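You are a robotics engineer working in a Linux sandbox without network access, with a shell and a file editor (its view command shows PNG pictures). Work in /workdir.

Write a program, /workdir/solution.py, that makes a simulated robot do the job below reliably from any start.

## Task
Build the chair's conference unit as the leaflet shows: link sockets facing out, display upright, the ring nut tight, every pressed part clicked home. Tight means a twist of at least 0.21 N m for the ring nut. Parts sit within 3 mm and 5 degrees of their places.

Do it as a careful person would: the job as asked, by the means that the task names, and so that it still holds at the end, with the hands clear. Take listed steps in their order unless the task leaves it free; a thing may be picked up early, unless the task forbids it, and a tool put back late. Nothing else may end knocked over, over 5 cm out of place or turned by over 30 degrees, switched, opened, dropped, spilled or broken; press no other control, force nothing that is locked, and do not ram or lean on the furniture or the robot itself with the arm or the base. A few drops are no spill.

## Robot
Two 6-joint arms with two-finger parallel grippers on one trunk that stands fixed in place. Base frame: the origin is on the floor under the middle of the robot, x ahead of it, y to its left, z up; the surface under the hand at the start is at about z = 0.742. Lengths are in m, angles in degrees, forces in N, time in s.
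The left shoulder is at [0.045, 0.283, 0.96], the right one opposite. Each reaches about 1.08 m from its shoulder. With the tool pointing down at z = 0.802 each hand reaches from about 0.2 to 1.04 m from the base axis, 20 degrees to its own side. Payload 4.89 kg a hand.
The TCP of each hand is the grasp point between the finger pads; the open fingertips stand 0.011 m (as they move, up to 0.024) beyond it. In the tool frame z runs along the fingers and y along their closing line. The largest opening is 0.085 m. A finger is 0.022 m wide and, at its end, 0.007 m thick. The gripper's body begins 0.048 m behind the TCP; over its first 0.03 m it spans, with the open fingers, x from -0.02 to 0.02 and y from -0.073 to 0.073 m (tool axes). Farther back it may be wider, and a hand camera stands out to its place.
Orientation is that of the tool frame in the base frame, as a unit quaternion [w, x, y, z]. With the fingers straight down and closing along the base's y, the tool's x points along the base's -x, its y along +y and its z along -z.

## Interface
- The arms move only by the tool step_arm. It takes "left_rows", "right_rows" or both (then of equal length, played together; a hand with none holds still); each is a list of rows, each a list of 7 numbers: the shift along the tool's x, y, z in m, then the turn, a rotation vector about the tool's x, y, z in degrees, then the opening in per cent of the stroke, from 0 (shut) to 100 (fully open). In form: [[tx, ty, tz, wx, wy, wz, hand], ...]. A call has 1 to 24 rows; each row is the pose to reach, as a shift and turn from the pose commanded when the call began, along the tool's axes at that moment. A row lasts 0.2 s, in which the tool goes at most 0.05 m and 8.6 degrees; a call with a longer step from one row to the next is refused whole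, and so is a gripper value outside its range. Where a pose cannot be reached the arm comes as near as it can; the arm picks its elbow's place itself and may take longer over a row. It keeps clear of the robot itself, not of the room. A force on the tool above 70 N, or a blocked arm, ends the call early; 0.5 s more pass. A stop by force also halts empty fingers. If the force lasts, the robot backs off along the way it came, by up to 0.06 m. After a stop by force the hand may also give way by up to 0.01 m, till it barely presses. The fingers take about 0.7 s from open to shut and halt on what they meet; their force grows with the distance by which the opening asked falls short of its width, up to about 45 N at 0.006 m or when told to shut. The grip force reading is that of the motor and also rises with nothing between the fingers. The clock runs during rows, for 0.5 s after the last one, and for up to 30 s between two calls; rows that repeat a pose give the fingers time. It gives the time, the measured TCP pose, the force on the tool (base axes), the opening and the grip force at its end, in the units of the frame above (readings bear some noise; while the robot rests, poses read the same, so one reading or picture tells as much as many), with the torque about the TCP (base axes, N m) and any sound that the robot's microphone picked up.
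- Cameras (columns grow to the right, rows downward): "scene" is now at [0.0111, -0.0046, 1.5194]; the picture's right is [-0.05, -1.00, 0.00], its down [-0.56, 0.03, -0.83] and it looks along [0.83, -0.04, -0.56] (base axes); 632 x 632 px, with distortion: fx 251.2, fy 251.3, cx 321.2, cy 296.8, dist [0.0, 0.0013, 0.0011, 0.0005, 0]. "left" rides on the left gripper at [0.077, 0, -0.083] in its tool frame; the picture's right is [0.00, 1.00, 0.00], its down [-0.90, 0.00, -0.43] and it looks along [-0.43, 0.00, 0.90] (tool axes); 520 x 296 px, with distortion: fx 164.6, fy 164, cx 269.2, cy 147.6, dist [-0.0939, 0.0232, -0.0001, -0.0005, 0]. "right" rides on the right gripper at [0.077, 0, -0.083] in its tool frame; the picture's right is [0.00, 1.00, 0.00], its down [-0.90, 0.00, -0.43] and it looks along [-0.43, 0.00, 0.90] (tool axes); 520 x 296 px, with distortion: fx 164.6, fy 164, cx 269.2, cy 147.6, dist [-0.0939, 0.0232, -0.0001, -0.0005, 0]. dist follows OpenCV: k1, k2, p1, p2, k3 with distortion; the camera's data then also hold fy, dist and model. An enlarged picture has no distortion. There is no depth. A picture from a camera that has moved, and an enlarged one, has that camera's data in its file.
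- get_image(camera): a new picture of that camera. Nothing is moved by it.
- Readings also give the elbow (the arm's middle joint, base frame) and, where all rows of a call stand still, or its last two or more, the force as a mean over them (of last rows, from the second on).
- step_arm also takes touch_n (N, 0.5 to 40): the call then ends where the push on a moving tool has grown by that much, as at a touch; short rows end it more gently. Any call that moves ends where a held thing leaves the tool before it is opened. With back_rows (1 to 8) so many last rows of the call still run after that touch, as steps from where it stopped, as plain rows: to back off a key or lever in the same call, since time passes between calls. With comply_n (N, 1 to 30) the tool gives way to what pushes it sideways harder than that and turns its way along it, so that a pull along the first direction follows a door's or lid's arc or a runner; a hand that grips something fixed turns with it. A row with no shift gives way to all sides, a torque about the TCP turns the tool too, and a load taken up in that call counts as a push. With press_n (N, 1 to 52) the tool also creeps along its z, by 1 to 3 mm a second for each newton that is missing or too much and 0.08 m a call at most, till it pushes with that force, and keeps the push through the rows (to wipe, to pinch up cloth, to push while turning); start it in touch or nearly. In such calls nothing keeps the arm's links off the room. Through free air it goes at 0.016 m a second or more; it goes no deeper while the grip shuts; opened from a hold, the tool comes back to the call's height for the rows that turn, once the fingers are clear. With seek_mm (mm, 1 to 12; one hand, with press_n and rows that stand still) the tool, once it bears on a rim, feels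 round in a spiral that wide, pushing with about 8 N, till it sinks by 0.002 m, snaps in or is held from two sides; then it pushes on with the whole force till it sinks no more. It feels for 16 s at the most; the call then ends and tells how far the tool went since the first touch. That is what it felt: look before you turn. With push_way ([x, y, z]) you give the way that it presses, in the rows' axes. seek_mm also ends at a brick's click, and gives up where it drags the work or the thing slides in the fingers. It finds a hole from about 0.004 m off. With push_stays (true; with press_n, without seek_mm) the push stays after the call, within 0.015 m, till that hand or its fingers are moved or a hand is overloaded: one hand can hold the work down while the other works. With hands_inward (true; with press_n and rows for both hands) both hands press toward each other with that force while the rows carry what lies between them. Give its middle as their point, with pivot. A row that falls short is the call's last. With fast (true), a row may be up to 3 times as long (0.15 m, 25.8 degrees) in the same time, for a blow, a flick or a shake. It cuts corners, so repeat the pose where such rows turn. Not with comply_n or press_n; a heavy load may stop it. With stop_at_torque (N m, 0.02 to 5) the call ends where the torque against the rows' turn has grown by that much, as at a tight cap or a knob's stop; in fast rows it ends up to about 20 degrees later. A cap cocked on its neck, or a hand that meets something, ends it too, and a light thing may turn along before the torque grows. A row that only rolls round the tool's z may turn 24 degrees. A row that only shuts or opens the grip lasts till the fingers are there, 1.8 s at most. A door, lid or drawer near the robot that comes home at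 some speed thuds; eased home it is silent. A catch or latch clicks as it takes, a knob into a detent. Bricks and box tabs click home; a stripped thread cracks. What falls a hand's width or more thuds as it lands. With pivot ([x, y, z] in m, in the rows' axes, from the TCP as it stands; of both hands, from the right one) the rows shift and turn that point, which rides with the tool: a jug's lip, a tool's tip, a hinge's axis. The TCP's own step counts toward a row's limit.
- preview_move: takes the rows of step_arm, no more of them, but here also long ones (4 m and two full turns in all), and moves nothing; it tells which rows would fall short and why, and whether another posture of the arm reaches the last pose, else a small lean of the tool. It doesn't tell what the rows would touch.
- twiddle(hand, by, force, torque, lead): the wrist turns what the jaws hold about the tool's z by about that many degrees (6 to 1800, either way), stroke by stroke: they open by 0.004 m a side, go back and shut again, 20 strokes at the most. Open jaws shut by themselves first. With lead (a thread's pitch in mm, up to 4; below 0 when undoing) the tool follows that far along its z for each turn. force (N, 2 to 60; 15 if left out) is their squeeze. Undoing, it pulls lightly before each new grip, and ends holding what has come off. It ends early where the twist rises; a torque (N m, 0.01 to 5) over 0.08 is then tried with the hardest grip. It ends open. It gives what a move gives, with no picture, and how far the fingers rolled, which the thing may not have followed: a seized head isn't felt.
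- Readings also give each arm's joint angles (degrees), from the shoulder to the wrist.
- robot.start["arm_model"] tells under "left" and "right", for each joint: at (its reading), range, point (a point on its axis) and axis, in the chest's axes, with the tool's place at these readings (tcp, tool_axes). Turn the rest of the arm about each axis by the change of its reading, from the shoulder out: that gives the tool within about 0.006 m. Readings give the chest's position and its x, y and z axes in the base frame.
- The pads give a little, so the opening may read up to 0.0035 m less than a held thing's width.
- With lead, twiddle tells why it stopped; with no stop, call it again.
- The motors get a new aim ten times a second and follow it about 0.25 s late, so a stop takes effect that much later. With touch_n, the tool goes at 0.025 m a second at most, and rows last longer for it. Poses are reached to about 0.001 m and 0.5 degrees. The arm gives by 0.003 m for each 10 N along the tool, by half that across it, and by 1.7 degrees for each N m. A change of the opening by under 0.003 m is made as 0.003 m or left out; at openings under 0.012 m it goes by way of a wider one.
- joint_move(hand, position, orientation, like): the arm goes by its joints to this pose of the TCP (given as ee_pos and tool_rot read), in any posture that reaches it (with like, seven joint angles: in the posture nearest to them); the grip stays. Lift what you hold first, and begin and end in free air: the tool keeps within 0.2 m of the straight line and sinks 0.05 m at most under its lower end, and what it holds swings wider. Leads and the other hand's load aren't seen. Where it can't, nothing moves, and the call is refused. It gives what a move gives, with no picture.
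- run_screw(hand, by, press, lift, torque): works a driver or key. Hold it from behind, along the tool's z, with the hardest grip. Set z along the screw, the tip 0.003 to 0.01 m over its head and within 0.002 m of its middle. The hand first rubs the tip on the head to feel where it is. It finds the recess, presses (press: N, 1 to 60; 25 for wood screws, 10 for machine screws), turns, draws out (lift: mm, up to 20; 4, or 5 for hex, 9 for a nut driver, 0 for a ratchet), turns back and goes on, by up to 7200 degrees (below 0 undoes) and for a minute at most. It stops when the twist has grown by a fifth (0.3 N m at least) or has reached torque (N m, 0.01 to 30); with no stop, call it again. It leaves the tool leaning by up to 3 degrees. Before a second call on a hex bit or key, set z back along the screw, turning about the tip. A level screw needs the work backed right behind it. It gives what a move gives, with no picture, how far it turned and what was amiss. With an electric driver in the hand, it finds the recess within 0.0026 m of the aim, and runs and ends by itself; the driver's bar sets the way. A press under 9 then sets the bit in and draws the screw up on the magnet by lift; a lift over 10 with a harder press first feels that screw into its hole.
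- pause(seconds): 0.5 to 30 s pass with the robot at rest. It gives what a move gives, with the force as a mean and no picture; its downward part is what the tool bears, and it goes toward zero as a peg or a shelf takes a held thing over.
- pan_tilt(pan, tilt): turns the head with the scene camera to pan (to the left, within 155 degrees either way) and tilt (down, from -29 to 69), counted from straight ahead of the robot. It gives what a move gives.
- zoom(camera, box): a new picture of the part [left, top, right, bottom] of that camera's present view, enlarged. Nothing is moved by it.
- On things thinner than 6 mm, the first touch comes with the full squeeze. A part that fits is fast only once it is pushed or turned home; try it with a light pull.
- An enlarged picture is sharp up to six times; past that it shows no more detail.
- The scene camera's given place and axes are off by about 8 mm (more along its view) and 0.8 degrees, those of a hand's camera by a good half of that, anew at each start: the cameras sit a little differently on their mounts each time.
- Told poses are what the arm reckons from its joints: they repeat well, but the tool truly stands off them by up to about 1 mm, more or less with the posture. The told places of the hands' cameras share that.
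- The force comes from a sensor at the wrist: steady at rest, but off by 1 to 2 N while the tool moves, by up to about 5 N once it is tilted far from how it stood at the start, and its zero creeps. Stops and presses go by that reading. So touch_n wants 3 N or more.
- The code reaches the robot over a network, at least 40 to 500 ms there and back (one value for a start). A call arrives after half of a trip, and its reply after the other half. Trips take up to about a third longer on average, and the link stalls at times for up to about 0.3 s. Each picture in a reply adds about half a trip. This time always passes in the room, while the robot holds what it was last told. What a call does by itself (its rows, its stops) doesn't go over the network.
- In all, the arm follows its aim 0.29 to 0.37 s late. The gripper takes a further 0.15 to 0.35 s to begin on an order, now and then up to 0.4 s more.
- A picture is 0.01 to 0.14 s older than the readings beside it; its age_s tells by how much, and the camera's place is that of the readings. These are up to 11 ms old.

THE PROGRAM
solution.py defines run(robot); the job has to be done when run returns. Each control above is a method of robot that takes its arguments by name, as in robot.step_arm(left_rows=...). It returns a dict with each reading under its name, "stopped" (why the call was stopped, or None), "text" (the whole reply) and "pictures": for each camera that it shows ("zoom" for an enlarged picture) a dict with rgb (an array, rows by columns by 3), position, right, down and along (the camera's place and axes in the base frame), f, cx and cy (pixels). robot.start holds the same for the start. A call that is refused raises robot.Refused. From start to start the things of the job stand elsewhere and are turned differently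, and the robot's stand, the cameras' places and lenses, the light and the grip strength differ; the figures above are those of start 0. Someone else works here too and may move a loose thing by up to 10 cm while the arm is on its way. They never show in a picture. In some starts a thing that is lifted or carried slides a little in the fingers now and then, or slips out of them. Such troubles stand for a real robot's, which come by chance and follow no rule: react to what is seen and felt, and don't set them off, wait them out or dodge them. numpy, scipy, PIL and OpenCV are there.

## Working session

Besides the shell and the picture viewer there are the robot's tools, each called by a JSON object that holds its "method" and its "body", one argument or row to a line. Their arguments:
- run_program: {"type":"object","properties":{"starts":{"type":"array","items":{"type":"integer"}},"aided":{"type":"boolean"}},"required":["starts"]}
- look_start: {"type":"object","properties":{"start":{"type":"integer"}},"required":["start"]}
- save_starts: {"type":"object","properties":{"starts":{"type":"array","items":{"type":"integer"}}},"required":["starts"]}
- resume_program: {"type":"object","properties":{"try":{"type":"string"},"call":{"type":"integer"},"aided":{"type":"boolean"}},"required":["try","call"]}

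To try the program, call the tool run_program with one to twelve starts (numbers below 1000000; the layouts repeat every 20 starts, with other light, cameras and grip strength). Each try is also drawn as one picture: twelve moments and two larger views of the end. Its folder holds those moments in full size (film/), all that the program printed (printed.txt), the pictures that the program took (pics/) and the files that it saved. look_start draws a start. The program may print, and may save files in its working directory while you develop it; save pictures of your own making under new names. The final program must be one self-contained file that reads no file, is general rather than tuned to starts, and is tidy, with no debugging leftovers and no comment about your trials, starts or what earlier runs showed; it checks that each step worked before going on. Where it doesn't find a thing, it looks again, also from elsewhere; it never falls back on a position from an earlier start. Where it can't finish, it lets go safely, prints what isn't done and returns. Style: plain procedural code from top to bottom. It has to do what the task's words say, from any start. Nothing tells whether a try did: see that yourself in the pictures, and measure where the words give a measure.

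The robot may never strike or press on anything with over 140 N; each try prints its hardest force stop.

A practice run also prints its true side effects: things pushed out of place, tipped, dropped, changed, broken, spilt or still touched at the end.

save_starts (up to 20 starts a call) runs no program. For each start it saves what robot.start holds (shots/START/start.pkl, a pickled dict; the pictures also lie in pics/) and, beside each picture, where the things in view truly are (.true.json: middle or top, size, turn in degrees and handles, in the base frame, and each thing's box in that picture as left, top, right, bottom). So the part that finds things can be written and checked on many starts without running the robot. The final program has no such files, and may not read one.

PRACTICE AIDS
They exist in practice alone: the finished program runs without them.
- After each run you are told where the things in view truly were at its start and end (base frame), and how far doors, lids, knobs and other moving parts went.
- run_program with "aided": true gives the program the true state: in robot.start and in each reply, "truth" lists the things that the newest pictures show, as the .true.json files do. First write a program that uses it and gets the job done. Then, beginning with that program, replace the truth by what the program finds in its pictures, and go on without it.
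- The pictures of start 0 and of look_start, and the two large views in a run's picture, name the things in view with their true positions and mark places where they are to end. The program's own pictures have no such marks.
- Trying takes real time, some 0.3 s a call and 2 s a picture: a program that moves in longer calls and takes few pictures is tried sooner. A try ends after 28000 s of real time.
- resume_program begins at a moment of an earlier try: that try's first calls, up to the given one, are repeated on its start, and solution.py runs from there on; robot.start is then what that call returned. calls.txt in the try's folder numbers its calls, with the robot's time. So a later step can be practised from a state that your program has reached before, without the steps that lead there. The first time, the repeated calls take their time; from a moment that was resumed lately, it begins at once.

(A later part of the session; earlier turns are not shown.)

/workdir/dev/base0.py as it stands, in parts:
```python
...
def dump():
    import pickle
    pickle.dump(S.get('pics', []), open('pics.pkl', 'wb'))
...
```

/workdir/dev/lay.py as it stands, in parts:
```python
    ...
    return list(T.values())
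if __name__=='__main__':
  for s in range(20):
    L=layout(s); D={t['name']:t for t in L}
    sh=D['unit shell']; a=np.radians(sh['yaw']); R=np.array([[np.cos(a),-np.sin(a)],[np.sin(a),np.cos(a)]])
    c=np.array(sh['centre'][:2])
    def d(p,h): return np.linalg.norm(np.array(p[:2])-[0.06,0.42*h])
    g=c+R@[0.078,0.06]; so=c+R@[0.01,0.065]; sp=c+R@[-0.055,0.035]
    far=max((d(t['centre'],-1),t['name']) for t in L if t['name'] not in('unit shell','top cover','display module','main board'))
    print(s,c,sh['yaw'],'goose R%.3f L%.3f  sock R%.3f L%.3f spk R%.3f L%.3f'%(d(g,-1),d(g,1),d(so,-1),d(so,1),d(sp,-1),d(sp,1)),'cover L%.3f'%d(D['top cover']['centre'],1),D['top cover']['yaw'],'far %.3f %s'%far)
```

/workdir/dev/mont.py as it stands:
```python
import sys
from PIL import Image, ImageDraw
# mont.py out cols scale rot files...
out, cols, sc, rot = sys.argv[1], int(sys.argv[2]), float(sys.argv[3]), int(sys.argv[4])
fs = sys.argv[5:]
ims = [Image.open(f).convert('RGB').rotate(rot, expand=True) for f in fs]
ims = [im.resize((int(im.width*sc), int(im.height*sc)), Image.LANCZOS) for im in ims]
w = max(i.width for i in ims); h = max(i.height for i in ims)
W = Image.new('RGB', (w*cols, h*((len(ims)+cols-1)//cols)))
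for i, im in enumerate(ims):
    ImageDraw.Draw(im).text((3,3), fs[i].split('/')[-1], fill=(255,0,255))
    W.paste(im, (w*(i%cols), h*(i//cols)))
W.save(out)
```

View /workdir/pics/m.png

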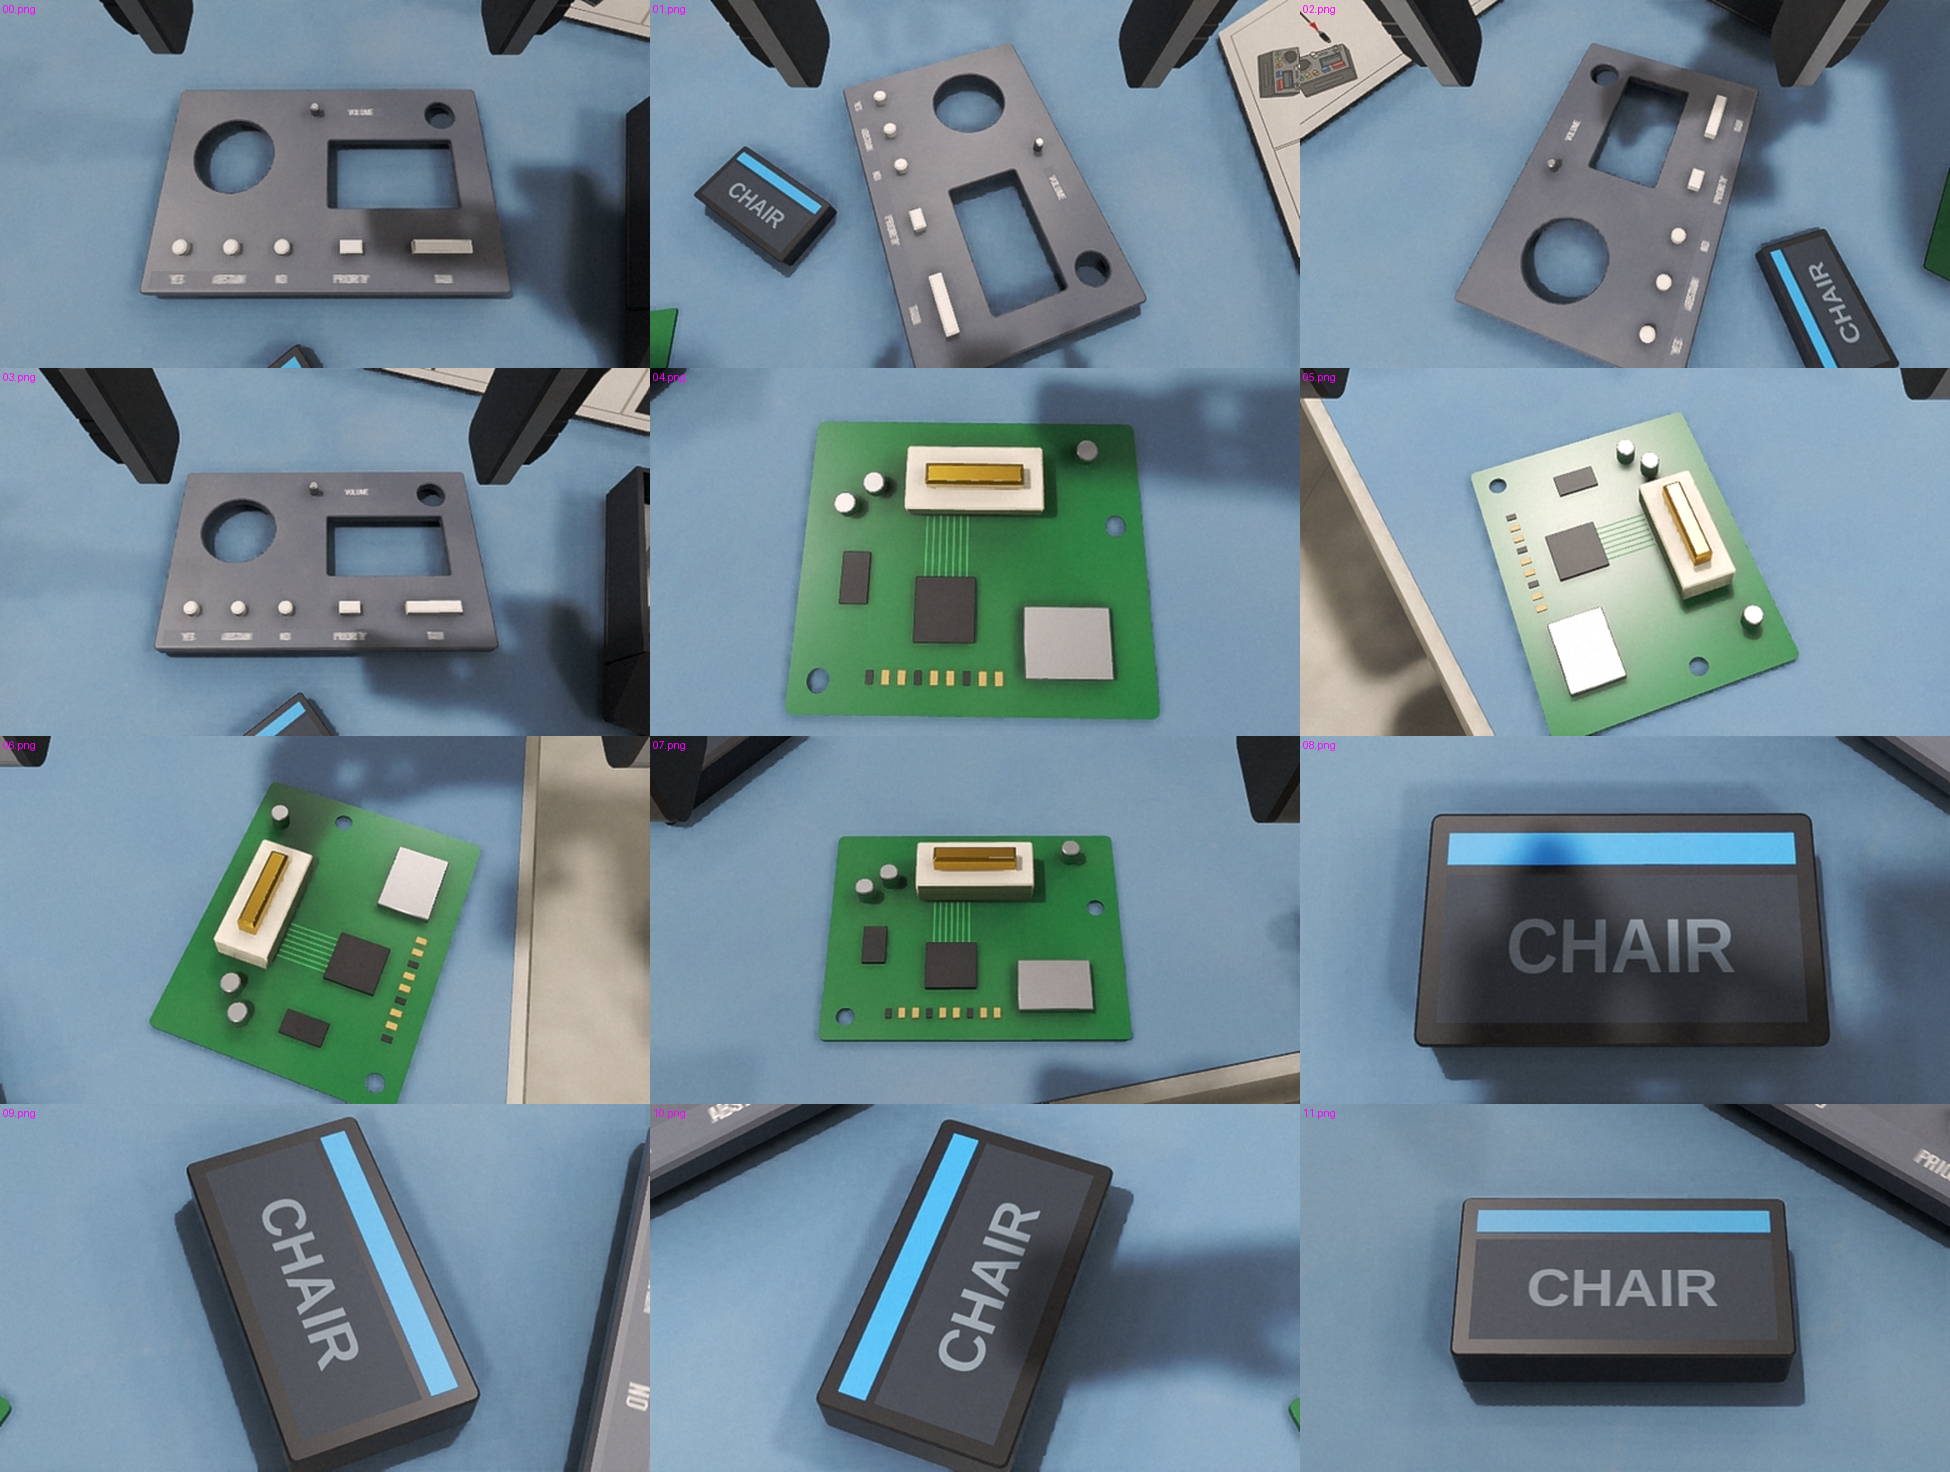

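```bash
cd /workdir; python3 dev/mont.py pics/m.png 3 1.2 180 pics/s/{12,13,18,23,28,33,15,17,14,16,22,37}.png; python3 dev/mont.py pics/m2.png 6 0.62 180 pics/s/{43..78}.png
```

```text
(no output)
```

View /workdir/pics/m.png

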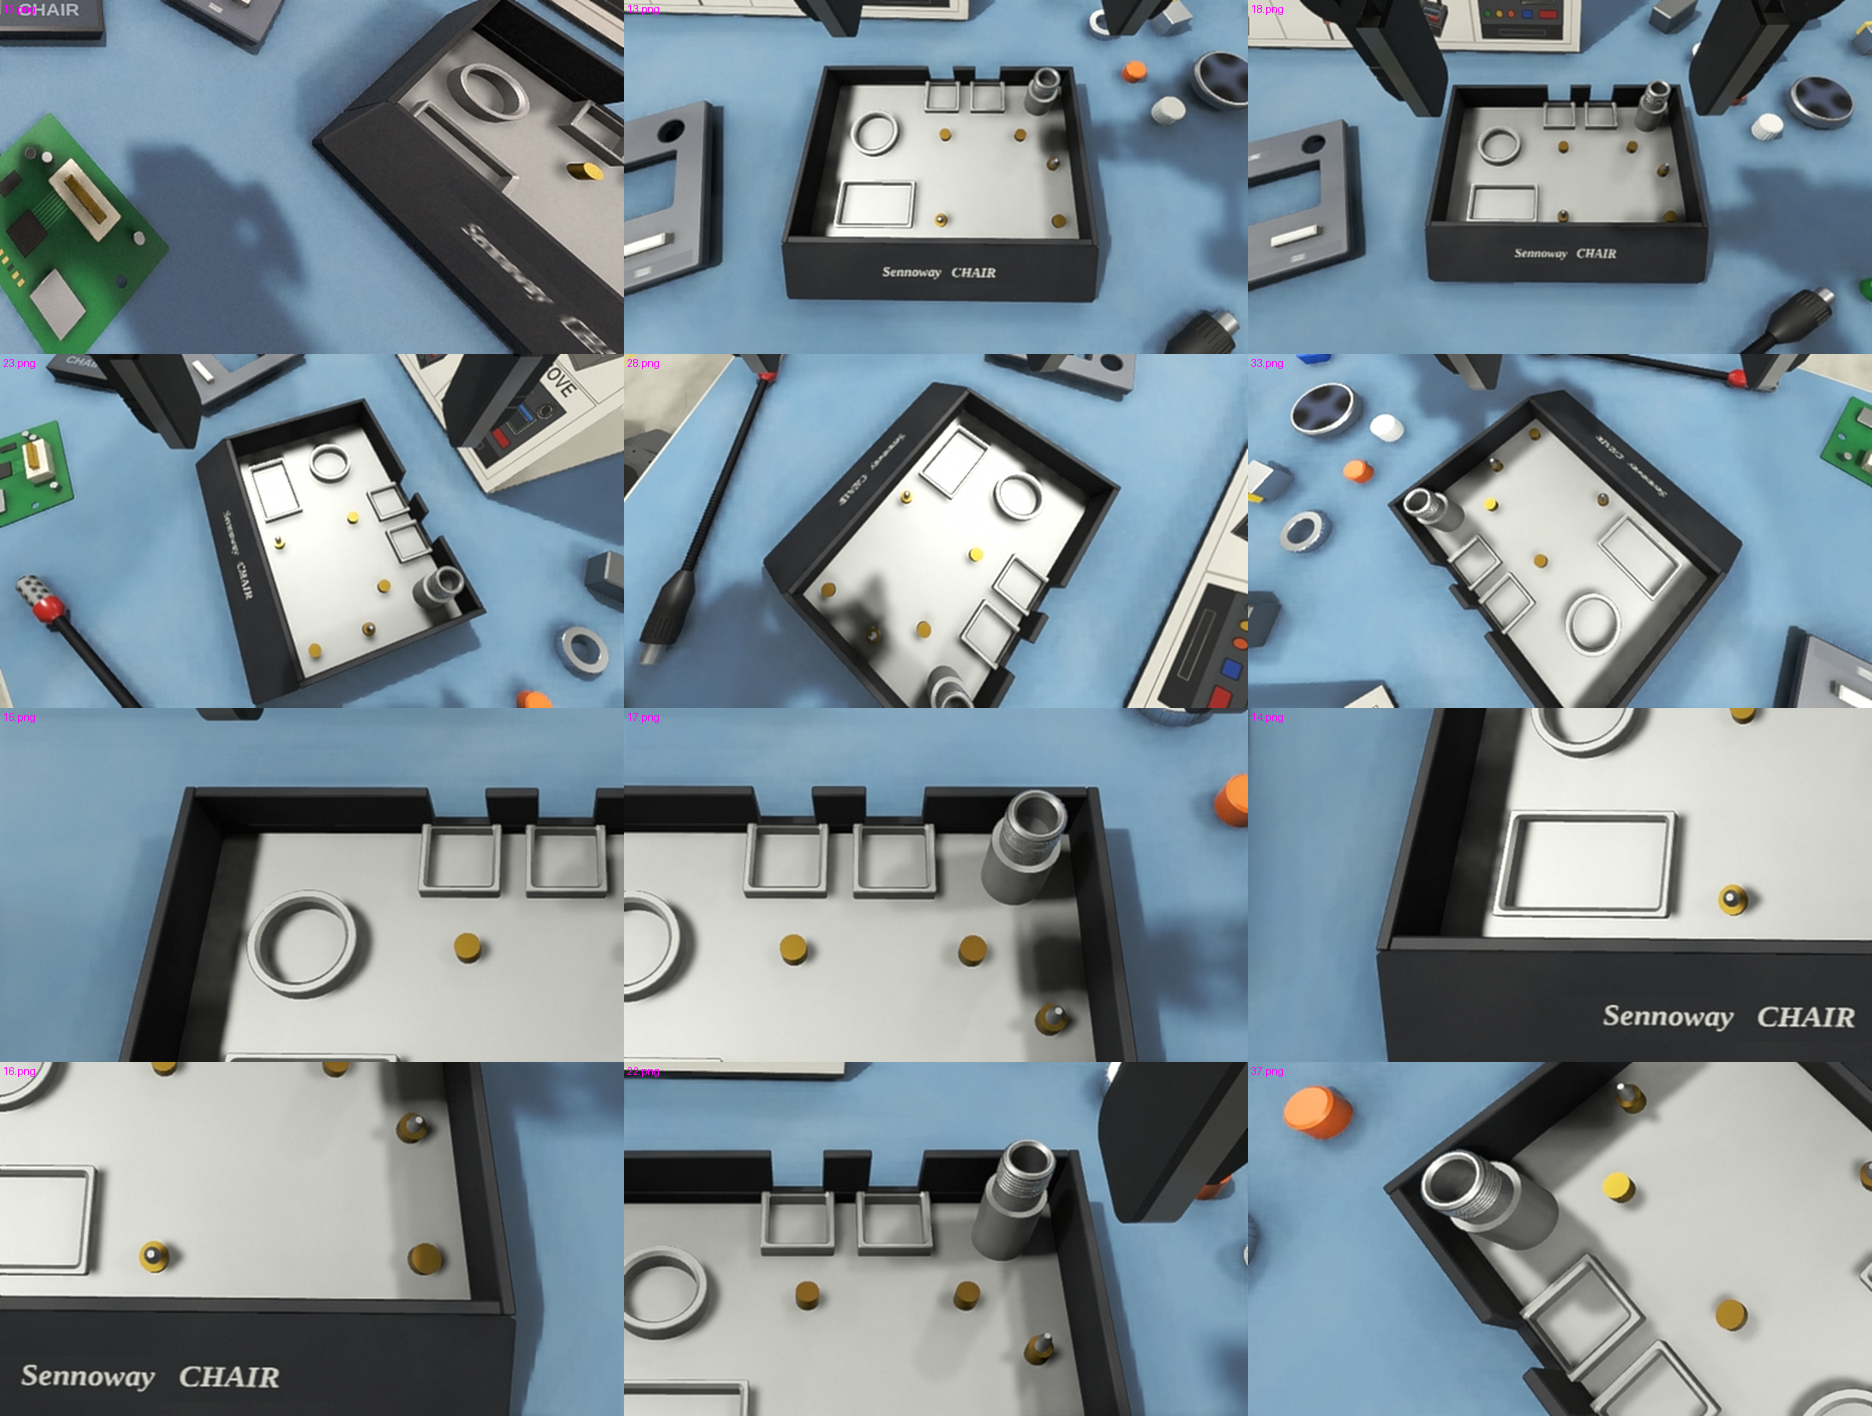

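View /workdir/pics/m2.png

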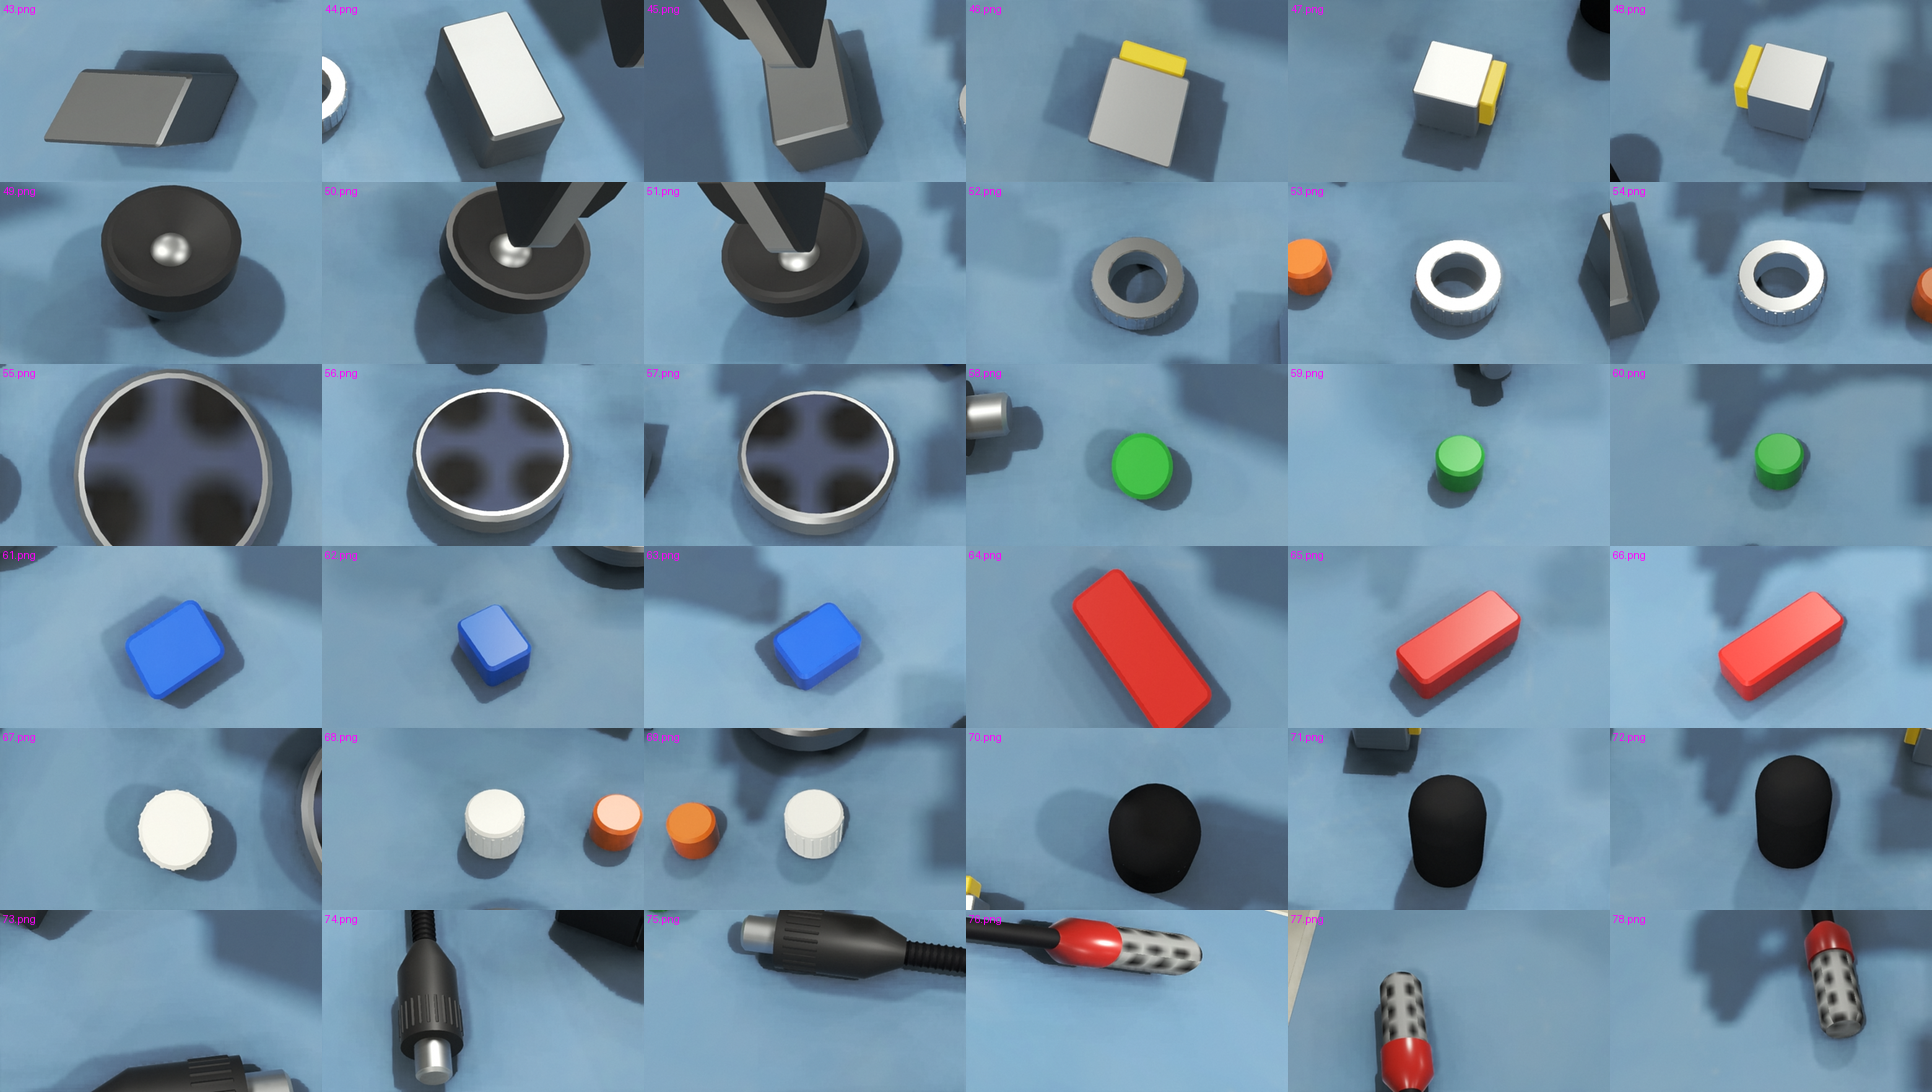

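```bash
cd /workdir; cat > dev/rect.py <<'EOF'
import pickle,numpy as np,cv2
from scipy.spatial.transform import Rotation as Rot
np.set_printoptions(precision=4,suppress=True,linewidth=200)
def rz(d): return Rot.from_euler('z', d, degrees=True).as_matrix()
def cam(pic,cal=np.zeros(6)):
    R=np.array([pic['right'],pic['down'],pic['along']]).T
    return np.array(pic['position'])+R@cal[:3], R@Rot.from_rotvec(cal[3:6]).as_matrix()
def proj(pic,P,cal=np.zeros(6)):
    C,R=cam(pic,cal); c=(P-C)@R
    return c[...,:2]/c[...,2:]*pic['f']+[pic['cx'],pic['cy']]
def rect(pic,o,R,z,xr,yr,res,cal=np.zeros(6),grid=0.01):
    xs=np.arange(xr[0],xr[1],res); ys=np.arange(yr[1],yr[0],-res)
    X,Y=np.meshgrid(xs,ys); P=np.stack([X,Y,X*0+z],-1)@R.T+o
    uv=proj(pic,P,cal).astype(np.float32)
    im=cv2.remap(pic['rgb'],uv[...,0],uv[...,1],cv2.INTER_CUBIC)
    if grid:
        ov=im.copy()
        for x in np.arange(np.ceil(xr[0]/grid)*grid,xr[1],grid):
            u=int(round((x-xr[0])/res)); cv2.line(ov,(u,0),(u,len(ys)),(255,0,255),1); cv2.putText(im,'%d'%round(x*1000),(u+1,10),0,0.35,(255,255,0),1)
        for y in np.arange(np.ceil(yr[0]/grid)*grid,yr[1],grid):
            v=int(round((yr[1]-y)/res)); cv2.line(ov,(0,v),(len(xs),v),(255,0,255),1); cv2.putText(im,'%d'%round(y*1000),(0,v-1),0,0.35,(255,255,0),1)
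        im=cv2.addWeighted(im,0.7,ov,0.3,0)
    return im
def save(f,im): cv2.imwrite(f,im[...,::-1])
EOF
cat > dev/t1.py <<'EOF'
import sys; sys.path.insert(0,'dev')
from rect import *
from scipy.optimize import least_squares
P=pickle.load(open('runs/005_start0/pics.pkl','rb'))
Rs=rz(-115); o=np.array([0.84,0.028,0.742])+Rs@[0,0.0165,0]
# brass blobs
obs=[]
G=np.array([[0.0,0.022,0.008],[0.062,0.022,0.008],[0.085,-0.05,0.008]])
for i in range(13,43):
    p=P[i]; hsv=cv2.cvtColor(p['rgb'],cv2.COLOR_RGB2HSV)
    m=((hsv[...,0]>12)&(hsv[...,0]<32)&(hsv[...,1]>120)&(hsv[...,2]>35)).astype(np.uint8)
    n,l,st,ce=cv2.connectedComponentsWithStats(m)
    C,R=cam(p)
    for k in range(1,n):
        if st[k,4]<30 or st[k,0]==0 or st[k,1]==0 or st[k,0]+st[k,2]==520 or st[k,1]+st[k,3]==295: continue
        d=R@[(ce[k,0]-p['cx'])/p['f'],(ce[k,1]-p['cy'])/p['f'],1]
        X=C+d*(0.75-C[2])/d[2]; L=Rs.T@(X-o)
        if i in (13,18,23,28,33): print(i,L*1000,st[k,4])
ims=[rect(P[i],o,Rs,z,(-0.11,0.11),(-0.105,0.08),0.00025) for i,z in((13,0.008),(13,0.036))]
save('pics/r.png',np.hstack(ims))
EOF
python3 dev/t1.py
```

```text
13 [ 88.1822 -54.1286   8.    ] 86
13 [  2.5567 -54.8433   8.    ] 39
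13 [63.8521 11.6689  8.    ] 64
13 [ 2.507  11.6324  8.    ] 60
13 [171.9314  73.9219   8.    ] 115
18 [ 89.1269 -51.818    8.    ] 70
18 [  2.5384 -53.6788   8.    ] 31
18 [64.439  13.3936  8.    ] 51
18 [ 2.9066 13.4027  8.    ] 50
18 [-68.8823 187.9405   8.    ] 37
23 [ 88.3144 -47.0328   8.    ] 81
23 [88.8423 -6.7357  8.    ] 36
23 [64.119  18.7773  8.    ] 74
23 [ 3.0767 19.2279  8.    ] 45
23 [-156.9154 -235.3309    8.    ] 160
28 [83.7741 -2.2776  8.    ] 46
28 [60.1124 21.9258  8.    ] 105
28 [ 84.256  -44.0191   8.    ] 94
28 [-1.1777 22.3749  8.    ] 75
28 [ -0.2625 -42.9258   8.    ] 38
33 [-6.6855 16.2516  8.    ] 79
33 [54.1474 15.8867  8.    ] 73
33 [160.7319  77.4612   8.    ] 149
33 [ 78.2534 -49.5943   8.    ] 56
```

View /workdir/pics/r.png

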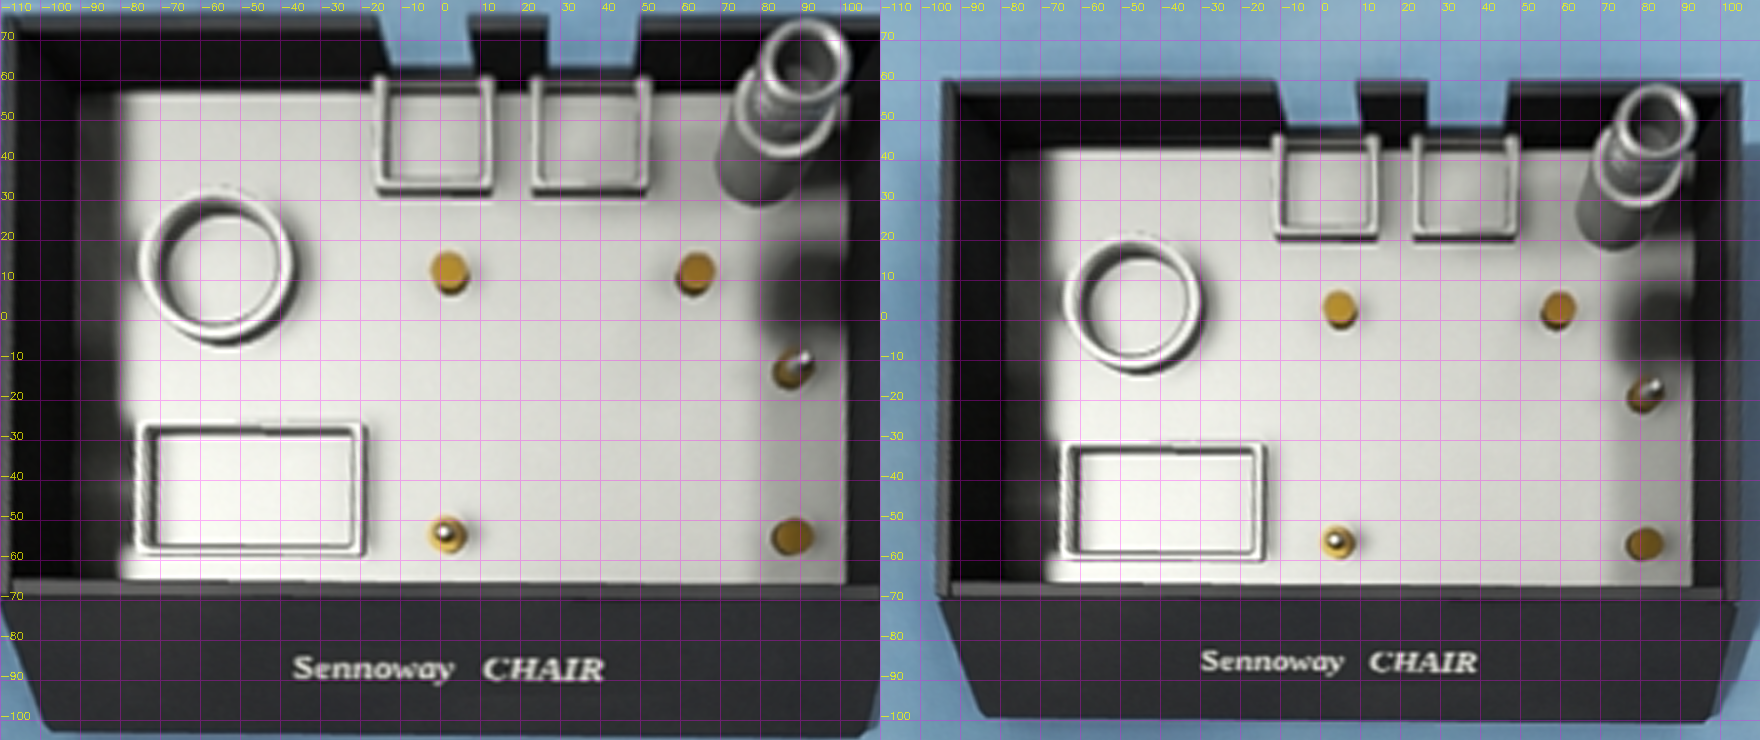

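```bash
cd /workdir; cat > dev/geo.py <<'EOF'
"""offline multi-view fit of part geometry (mm units in models)"""
import pickle,numpy as np,cv2
from scipy.spatial.transform import Rotation as Rot
from scipy.optimize import least_squares
from scipy.ndimage import map_coordinates, gaussian_filter
from rect import rz,cam,proj,save,rect
np.set_printoptions(precision=3,suppress=True,linewidth=200)
def box(x,y,w,h,r=0): return (x,y,w,h,r)
def disc(x,y,d): return (x,y,d,d,d/2)
def slab(z0,z1,shape,holes=(),ch=0,bottom=True,top=True): return dict(z0=z0,z1=z1,shape=shape,holes=holes,ch=ch,bottom=bottom,top=top)
def outline(s,inset=0,n=14):
    x,y,w,h,r=s
    if abs(w-2*r)<1e-6 and abs(h-2*r)<1e-6:
        a=np.linspace(0,2*np.pi,3*n,endpoint=False); N=np.c_[np.cos(a),np.sin(a)]
        return [x,y]+N*(r-inset),N
    u=(np.arange(n)+.5)/n*2-1; P=[];N=[]
    m=max(r,inset)+0.7
    for nx,ny in((1,0),(0,1),(-1,0),(0,-1)):
        P.append(np.c_[x+nx*(w/2-inset)-ny*u*(w/2-m),y+ny*(h/2-inset)+nx*u*(h/2-m)]); N.append(np.tile([nx,ny],(n,1)))
    return np.vstack(P),np.vstack(N)
def sdf(s,Q):
    qx=np.abs(Q[...,0]-s[0])-s[2]/2+s[4]; qy=np.abs(Q[...,1]-s[1])-s[3]/2+s[4]
    return np.hypot(np.maximum(qx,0),np.maximum(qy,0))+np.minimum(np.maximum(qx,qy),0)-s[4]
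def edges(M,C):
    P=[];T=[]
    def add(xy,N,z): P.append(np.c_[xy,np.full(len(xy),z)]); T.append(np.c_[-N[:,1],N[:,0],np.zeros(len(N))])
    for s in M:
        for sh,sg in [(s['shape'],1)]+[(h,-1) for h in s['holes']]:
            if s['top']:
                add(*outline(sh),s['z1']-s['ch'])
                if s['ch']: add(*outline(sh,sg*s['ch']),s['z1'])
            if s['bottom']: add(*outline(sh),s['z0'])
        x,y,w,h,r=s['shape']
        if abs(w-2*r)<1e-6:
            v=C[:2]-[x,y]; a=np.arctan2(v[1],v[0]); b=np.arccos(min(1,r/np.linalg.norm(v)))
            for e in(a+b,a-b):
                z=np.linspace(s['z0'],s['z1']-s['ch'],8)[1:-1]
                P.append(np.c_[np.full(6,x+r*np.cos(e)),np.full(6,y+r*np.sin(e)),z]); T.append(np.tile([0,0,1.],(6,1)))
    return np.vstack(P),np.vstack(T)
def visible(M,P,C):
    d=C-P; d/=np.linalg.norm(d,axis=1)[:,None]
    Q=P[:,None]+np.r_[np.arange(0.4,6,0.4),np.arange(6,70,1.0)][None,:,None]*d[:,None]
    occ=np.zeros(len(P),bool)
    for s in M:
        sh=np.maximum(0,Q[...,2]-(s['z1']-s['ch']))
        m=(Q[...,2]>s['z0']-0.01)&(Q[...,2]<s['z1']-0.05)&(sdf(s['shape'],Q)<-0.05-sh)
        for h in s['holes']: m&=sdf(h,Q)>0.05+sh
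        occ|=m.any(1)
    return ~occ
def search(img,uv,n,L):
    t=np.arange(-L-1,L+1.01,0.5)
    S=(uv[:,None]+t[None,:,None]*n[:,None]).astype(np.float32)
    tg=np.c_[-n[:,1],n[:,0]].astype(np.float32)[:,None]
    v=sum(cv2.remap(img,(S+k*tg)[...,0],(S+k*tg)[...,1],cv2.INTER_LINEAR) for k in(-1.5,0,1.5))/3
    g=np.linalg.norm(v[:,2:]-v[:,:-2],axis=2); t=t[1:-1]
    pk=(g[:,1:-1]>=g[:,2:])&(g[:,1:-1]>g[:,:-2])
    sc=np.where(pk,np.sqrt(g[:,1:-1])*np.exp(-0.5*(t[1:-1]/(0.7*L))**2),0); k=sc.argmax(1)+1; i=np.arange(len(uv))
    a,b,c=g[i,k-1],g[i,k],g[i,k+1]
    off=t[k]+0.25*(a-c)/np.minimum(a-2*b+c,-1e-6)
    return off,np.where(sc.max(1)>0,b,0)
def prep(p):
    if 'img' not in p: p['img']=cv2.GaussianBlur(np.sqrt(p['rgb'].astype(np.float32))*16,(0,0),0.6)
    return p['img']
def fit(groups,g,free,cal,fitcal,Ls=(6,4,3,2,2,1.5),verbose=True):
    """groups: list of dict(model=fn(g), pose=[x,y,yaw,z], pics=[...], free=[idx])"""
    cal={k:np.array(v,float) for k,v in cal.items()}
    def unpack(x):
        gg=dict(g); i=0
        for k in free: gg[k]=x[i]; i+=1
        cc=dict(cal)
        for h in fitcal: cc[h]=x[i:i+6]*1e-3; i+=6
        ps=[]
        for G in groups:
            q=np.array(G['pose'],float); f=G.get('free',[0,1,2]); q[f]=x[i:i+len(f)]; i+=len(f); ps.append(q)
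        return gg,cc,ps
    x=np.r_[[g[k] for k in free],np.ravel([cal[h]*1e3 for h in fitcal]),np.concatenate([np.array(G['pose'],float)[G.get('free',[0,1,2])] for G in groups])]
    x0=x.copy()
    def world(P,q): return (P@rz(q[2]).T+[q[0],q[1],q[3]])*1e-3
    def local(C,q): return (C*1e3-[q[0],q[1],q[3]])@rz(q[2])
    for L in Ls:
        gg,cc,ps=unpack(x); obs=[]
        for gi,(G,q) in enumerate(zip(groups,ps)):
            M=G['model'](gg)
            for p in G['pics']:
                c=cc[p['hand']]; C=local(cam(p,c)[0],q); P,T=edges(M,C)
                uv=proj(p,world(P,q),c); t=proj(p,world(P+T*.1,q),c)-uv; t/=np.linalg.norm(t,axis=1)[:,None]; n=np.c_[t[:,1],-t[:,0]]
                ok=(uv[:,0]>5)&(uv[:,0]<514)&(uv[:,1]>5)&(uv[:,1]<290); idx=np.where(ok)[0]
                if len(idx)==0: continue
                idx=idx[visible(M,P[idx],C)]
                off,st=search(prep(p),uv[idx],n[idx],L); k=st>3
                p['draw']=(uv[idx],k,off)
                obs.append((gi,p,C,idx[k],uv[idx][k]+off[k,None]*n[idx][k],n[idx][k],np.minimum(1,st[k]/15)))
        def res(x):
            gg,cc,ps=unpack(x); out=[]; Ms=[G['model'](gg) for G in groups]; E={}
            for gi,p,C,idx,tgt,n,w in obs:
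                P,_=edges(Ms[gi],C); out.append(((proj(p,world(P[idx],ps[gi]),cc[p['hand']])-tgt)*n).sum(1)*w)
            return np.r_[np.concatenate(out),0.02*(x-x0)]
        for it in range(2):
            r=res(x); J=np.array([(res(x+e*1e-3)-r)/1e-3 for e in np.eye(len(x))]).T
            dx=np.zeros(len(x))
            for k in range(6):
                w=1/(1+((r+J@dx)/(0.3*L))**2); dx=-np.linalg.solve(J.T@(J*w[:,None]),J.T@(w*r))
            x=x+dx
            break
        if verbose: print('L',L,'n',len(r),'med',np.median(np.abs(r)).round(3))
    gg,cc,ps=unpack(x)
    for G,q in zip(groups,ps): G['pose']=q
    return gg,cc
def draw(p,k=2):
    im=cv2.resize(p['rgb'],None,fx=k,fy=k,interpolation=cv2.INTER_CUBIC)
    if 'draw' in p:
      for (u,v),ok,o in zip(*p['draw']): cv2.circle(im,(int((u*k+(k-1)/2)*16),int((v*k+(k-1)/2)*16)),14,(0,255,0) if ok and abs(o)<1 else (255,0,0),-1,cv2.LINE_AA,4)
    return im[::-1,::-1]
def sheet(ps,f,cols=2,k=2):
    ims=[draw(p,k) for p in ps]
    while len(ims)%cols: ims.append(ims[0]*0)
    save(f,np.vstack([np.hstack(ims[i:i+cols]) for i in range(0,len(ims),cols)]))
EOF
cat > dev/t2.py <<'EOF'
import sys; sys.path.insert(0,'dev')
from geo import *
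P=pickle.load(open('runs/005_start0/pics.pkl','rb'))
g=dict(H=36,W=200,D=130,wt=3,fl=3,rx=-60,ry=18,ro=39,ri=31,rh=9,bx=-52,by=-38,bw=56,bd=34,bt=3,bh=8,s1=-5,s2=33,sy=51,sw=29,sd=29,st=3,sh=8,
 p1x=-1.5,p1y=17,p2x=60,p2y=17,p3x=84,p3y=-49,q1x=-2,q1y=-49,q2x=84,q2y=-7,pd=9,ph=9,tx=78,ty=45,td=22,th=36,ud=17,ui=11.5,uh=53,fy=-98,fz=3)
def walls(g): return [slab(g['fl'],g['H'],box(0,0,g['W'],g['D']),[box(0,0,g['W']-2*g['wt'],g['D']-2*g['wt'])])]
def shell(g):
    f=g['fl']
    M=walls(g)+[slab(f,g['rh'],disc(g['rx'],g['ry'],g['ro']),[disc(g['rx'],g['ry'],g['ri'])]),
      slab(f,g['bh'],box(g['bx'],g['by'],g['bw'],g['bd']),[box(g['bx'],g['by'],g['bw']-2*g['bt'],g['bd']-2*g['bt'])])]
    M+=[slab(f,g['sh'],box(g[k],g['sy'],g['sw'],g['sd']),[box(g[k],g['sy'],g['sw']-2*g['st'],g['sd']-2*g['st'])]) for k in('s1','s2')]
    M+=[slab(f,g['ph'],disc(g[k+'x'],g[k+'y'],g['pd'])) for k in('p1','p2','p3','q1','q2')]
    M+=[slab(f,g['th'],disc(g['tx'],g['ty'],g['td'])),slab(g['th'],g['uh'],disc(g['tx'],g['ty'],g['ud']),[disc(g['tx'],g['ty'],g['ui'])],bottom=False)]
    M+=[slab(0,g['fz'],box(0,(g['fy']-60)/2,g['W'],-60-g['fy']),bottom=False)]
    return M
o=np.array([840,28,0])+rz(-115)@[0,16.5,0]
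G=dict(model=shell,pose=[o[0],o[1],-115,742],pics=[P[i] for i in(13,18,23,28,33)])
cal={'right':np.array([-0.004,0.004,0,0,0,0])}
best=None
for sx in(-4,4):
  for sy in(-4,4):
    c=np.array([sx,sy,0,0,0,0])*1e-3
    L=[]
    for i,uvw in ((13,None),):
        print(sx,sy,proj(P[13],(np.array([[64,11.7,8]])@rz(-115).T+o+[0,0,742])*1e-3)-proj(P[13],(np.array([[60,17,8]])@rz(-115).T+o+[0,0,742])*1e-3,c))
EOF
python3 dev/t2.py
```

```text
-4 -4 [[-8.398 -9.165]]
-4 4 [[-8.398 -1.092]]
4 -4 [[-0.326 -9.165]]
4 4 [[-0.326 -1.093]]
```

```bash
cd /workdir; python3 - <<'EOF'
s=open('dev/t2.py').read()
s=s[:s.index("cal={'right'")]
s+='''
if __name__=='__main__':
  cal={'right':np.array([0.004,0.005,0,0,0,0])}
  g,cal=fit([G],g,[],cal,['right'],Ls=(4,3,2))
  print(cal,G['pose'])
  G['pics']=P[13:43]
  g,cal=fit([G],g,[],cal,['right'],Ls=(4,3))
  g,cal=fit([G],g,[k for k in g if k not in('W','D','fz','fl')],cal,['right'],Ls=(3,3,2,2,1.5,1.5))
  print(cal['right']*1e3,G['pose'],o); print({k:round(float(v),2) for k,v in g.items()})
  pickle.dump((g,cal,G['pose']),open('dev/shellfit.pkl','wb'))
  sheet([P[i] for i in(17,14,22,37)],'pics/r.png')
'''
open('dev/t2.py','w').write(s)
EOF
time python3 dev/t2.py
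```

```text
L 4 n 6197 med 0.952
L 3 n 6151 med 0.759
L 2 n 6002 med 0.625
{'right': array([0.002, 0.005, 0.002, 0.004, 0.007, 0.002])} [ 854.678   21.116 -115.2    742.   ]
L 4 n 20566 med 1.04
L 3 n 19837 med 0.914
L 3 n 19925 med 0.898
L 3 n 21766 med 0.608
L 2 n 21495 med 0.426
L 2 n 22724 med 0.402
L 1.5 n 22281 med 0.374
L 1.5 n 22382 med 0.364
[ 1.682  0.649  8.84  -2.12   8.707  3.323] [ 854.849   20.53  -115.343  742.   ] [854.954  21.027   0.   ]
{'H': 30.01, 'W': 200.0, 'D': 130.0, 'wt': 3.94, 'fl': 3.0, 'rx': -57.99, 'ry': 15.87, 'ro': 36.44, 'ri': 28.75, 'rh': 10.59, 'bx': -51.02, 'by': -38.53, 'bw': 54.99, 'bd': 32.38, 'bt': 2.21, 'bh': 4.54, 's1': -4.66, 's2': 32.23, 'sy': 49.51, 'sw': 29.26, 'sd': 28.86, 'st': 3.45, 'sh': 3.08, 'p1x': -2.0, 'p1y': 14.99, 'p2x': 57.94, 'p2y': 15.01, 'p3x': 81.89, 'p3y': -49.01, 'q1x': -2.04, 'q1y': -48.99, 'q2x': 81.93, 'q2y': -7.97, 'pd': 8.79, 'ph': 9.41, 'tx': 75.31, 'ty': 43.58, 'td': 20.49, 'th': 31.58, 'ud': 15.32, 'ui': 15.01, 'uh': 48.95, 'fy': -99.49, 'fz': 3.0}
real	0m26.251s
user	0m26.958s
sys	0m0.192s
```

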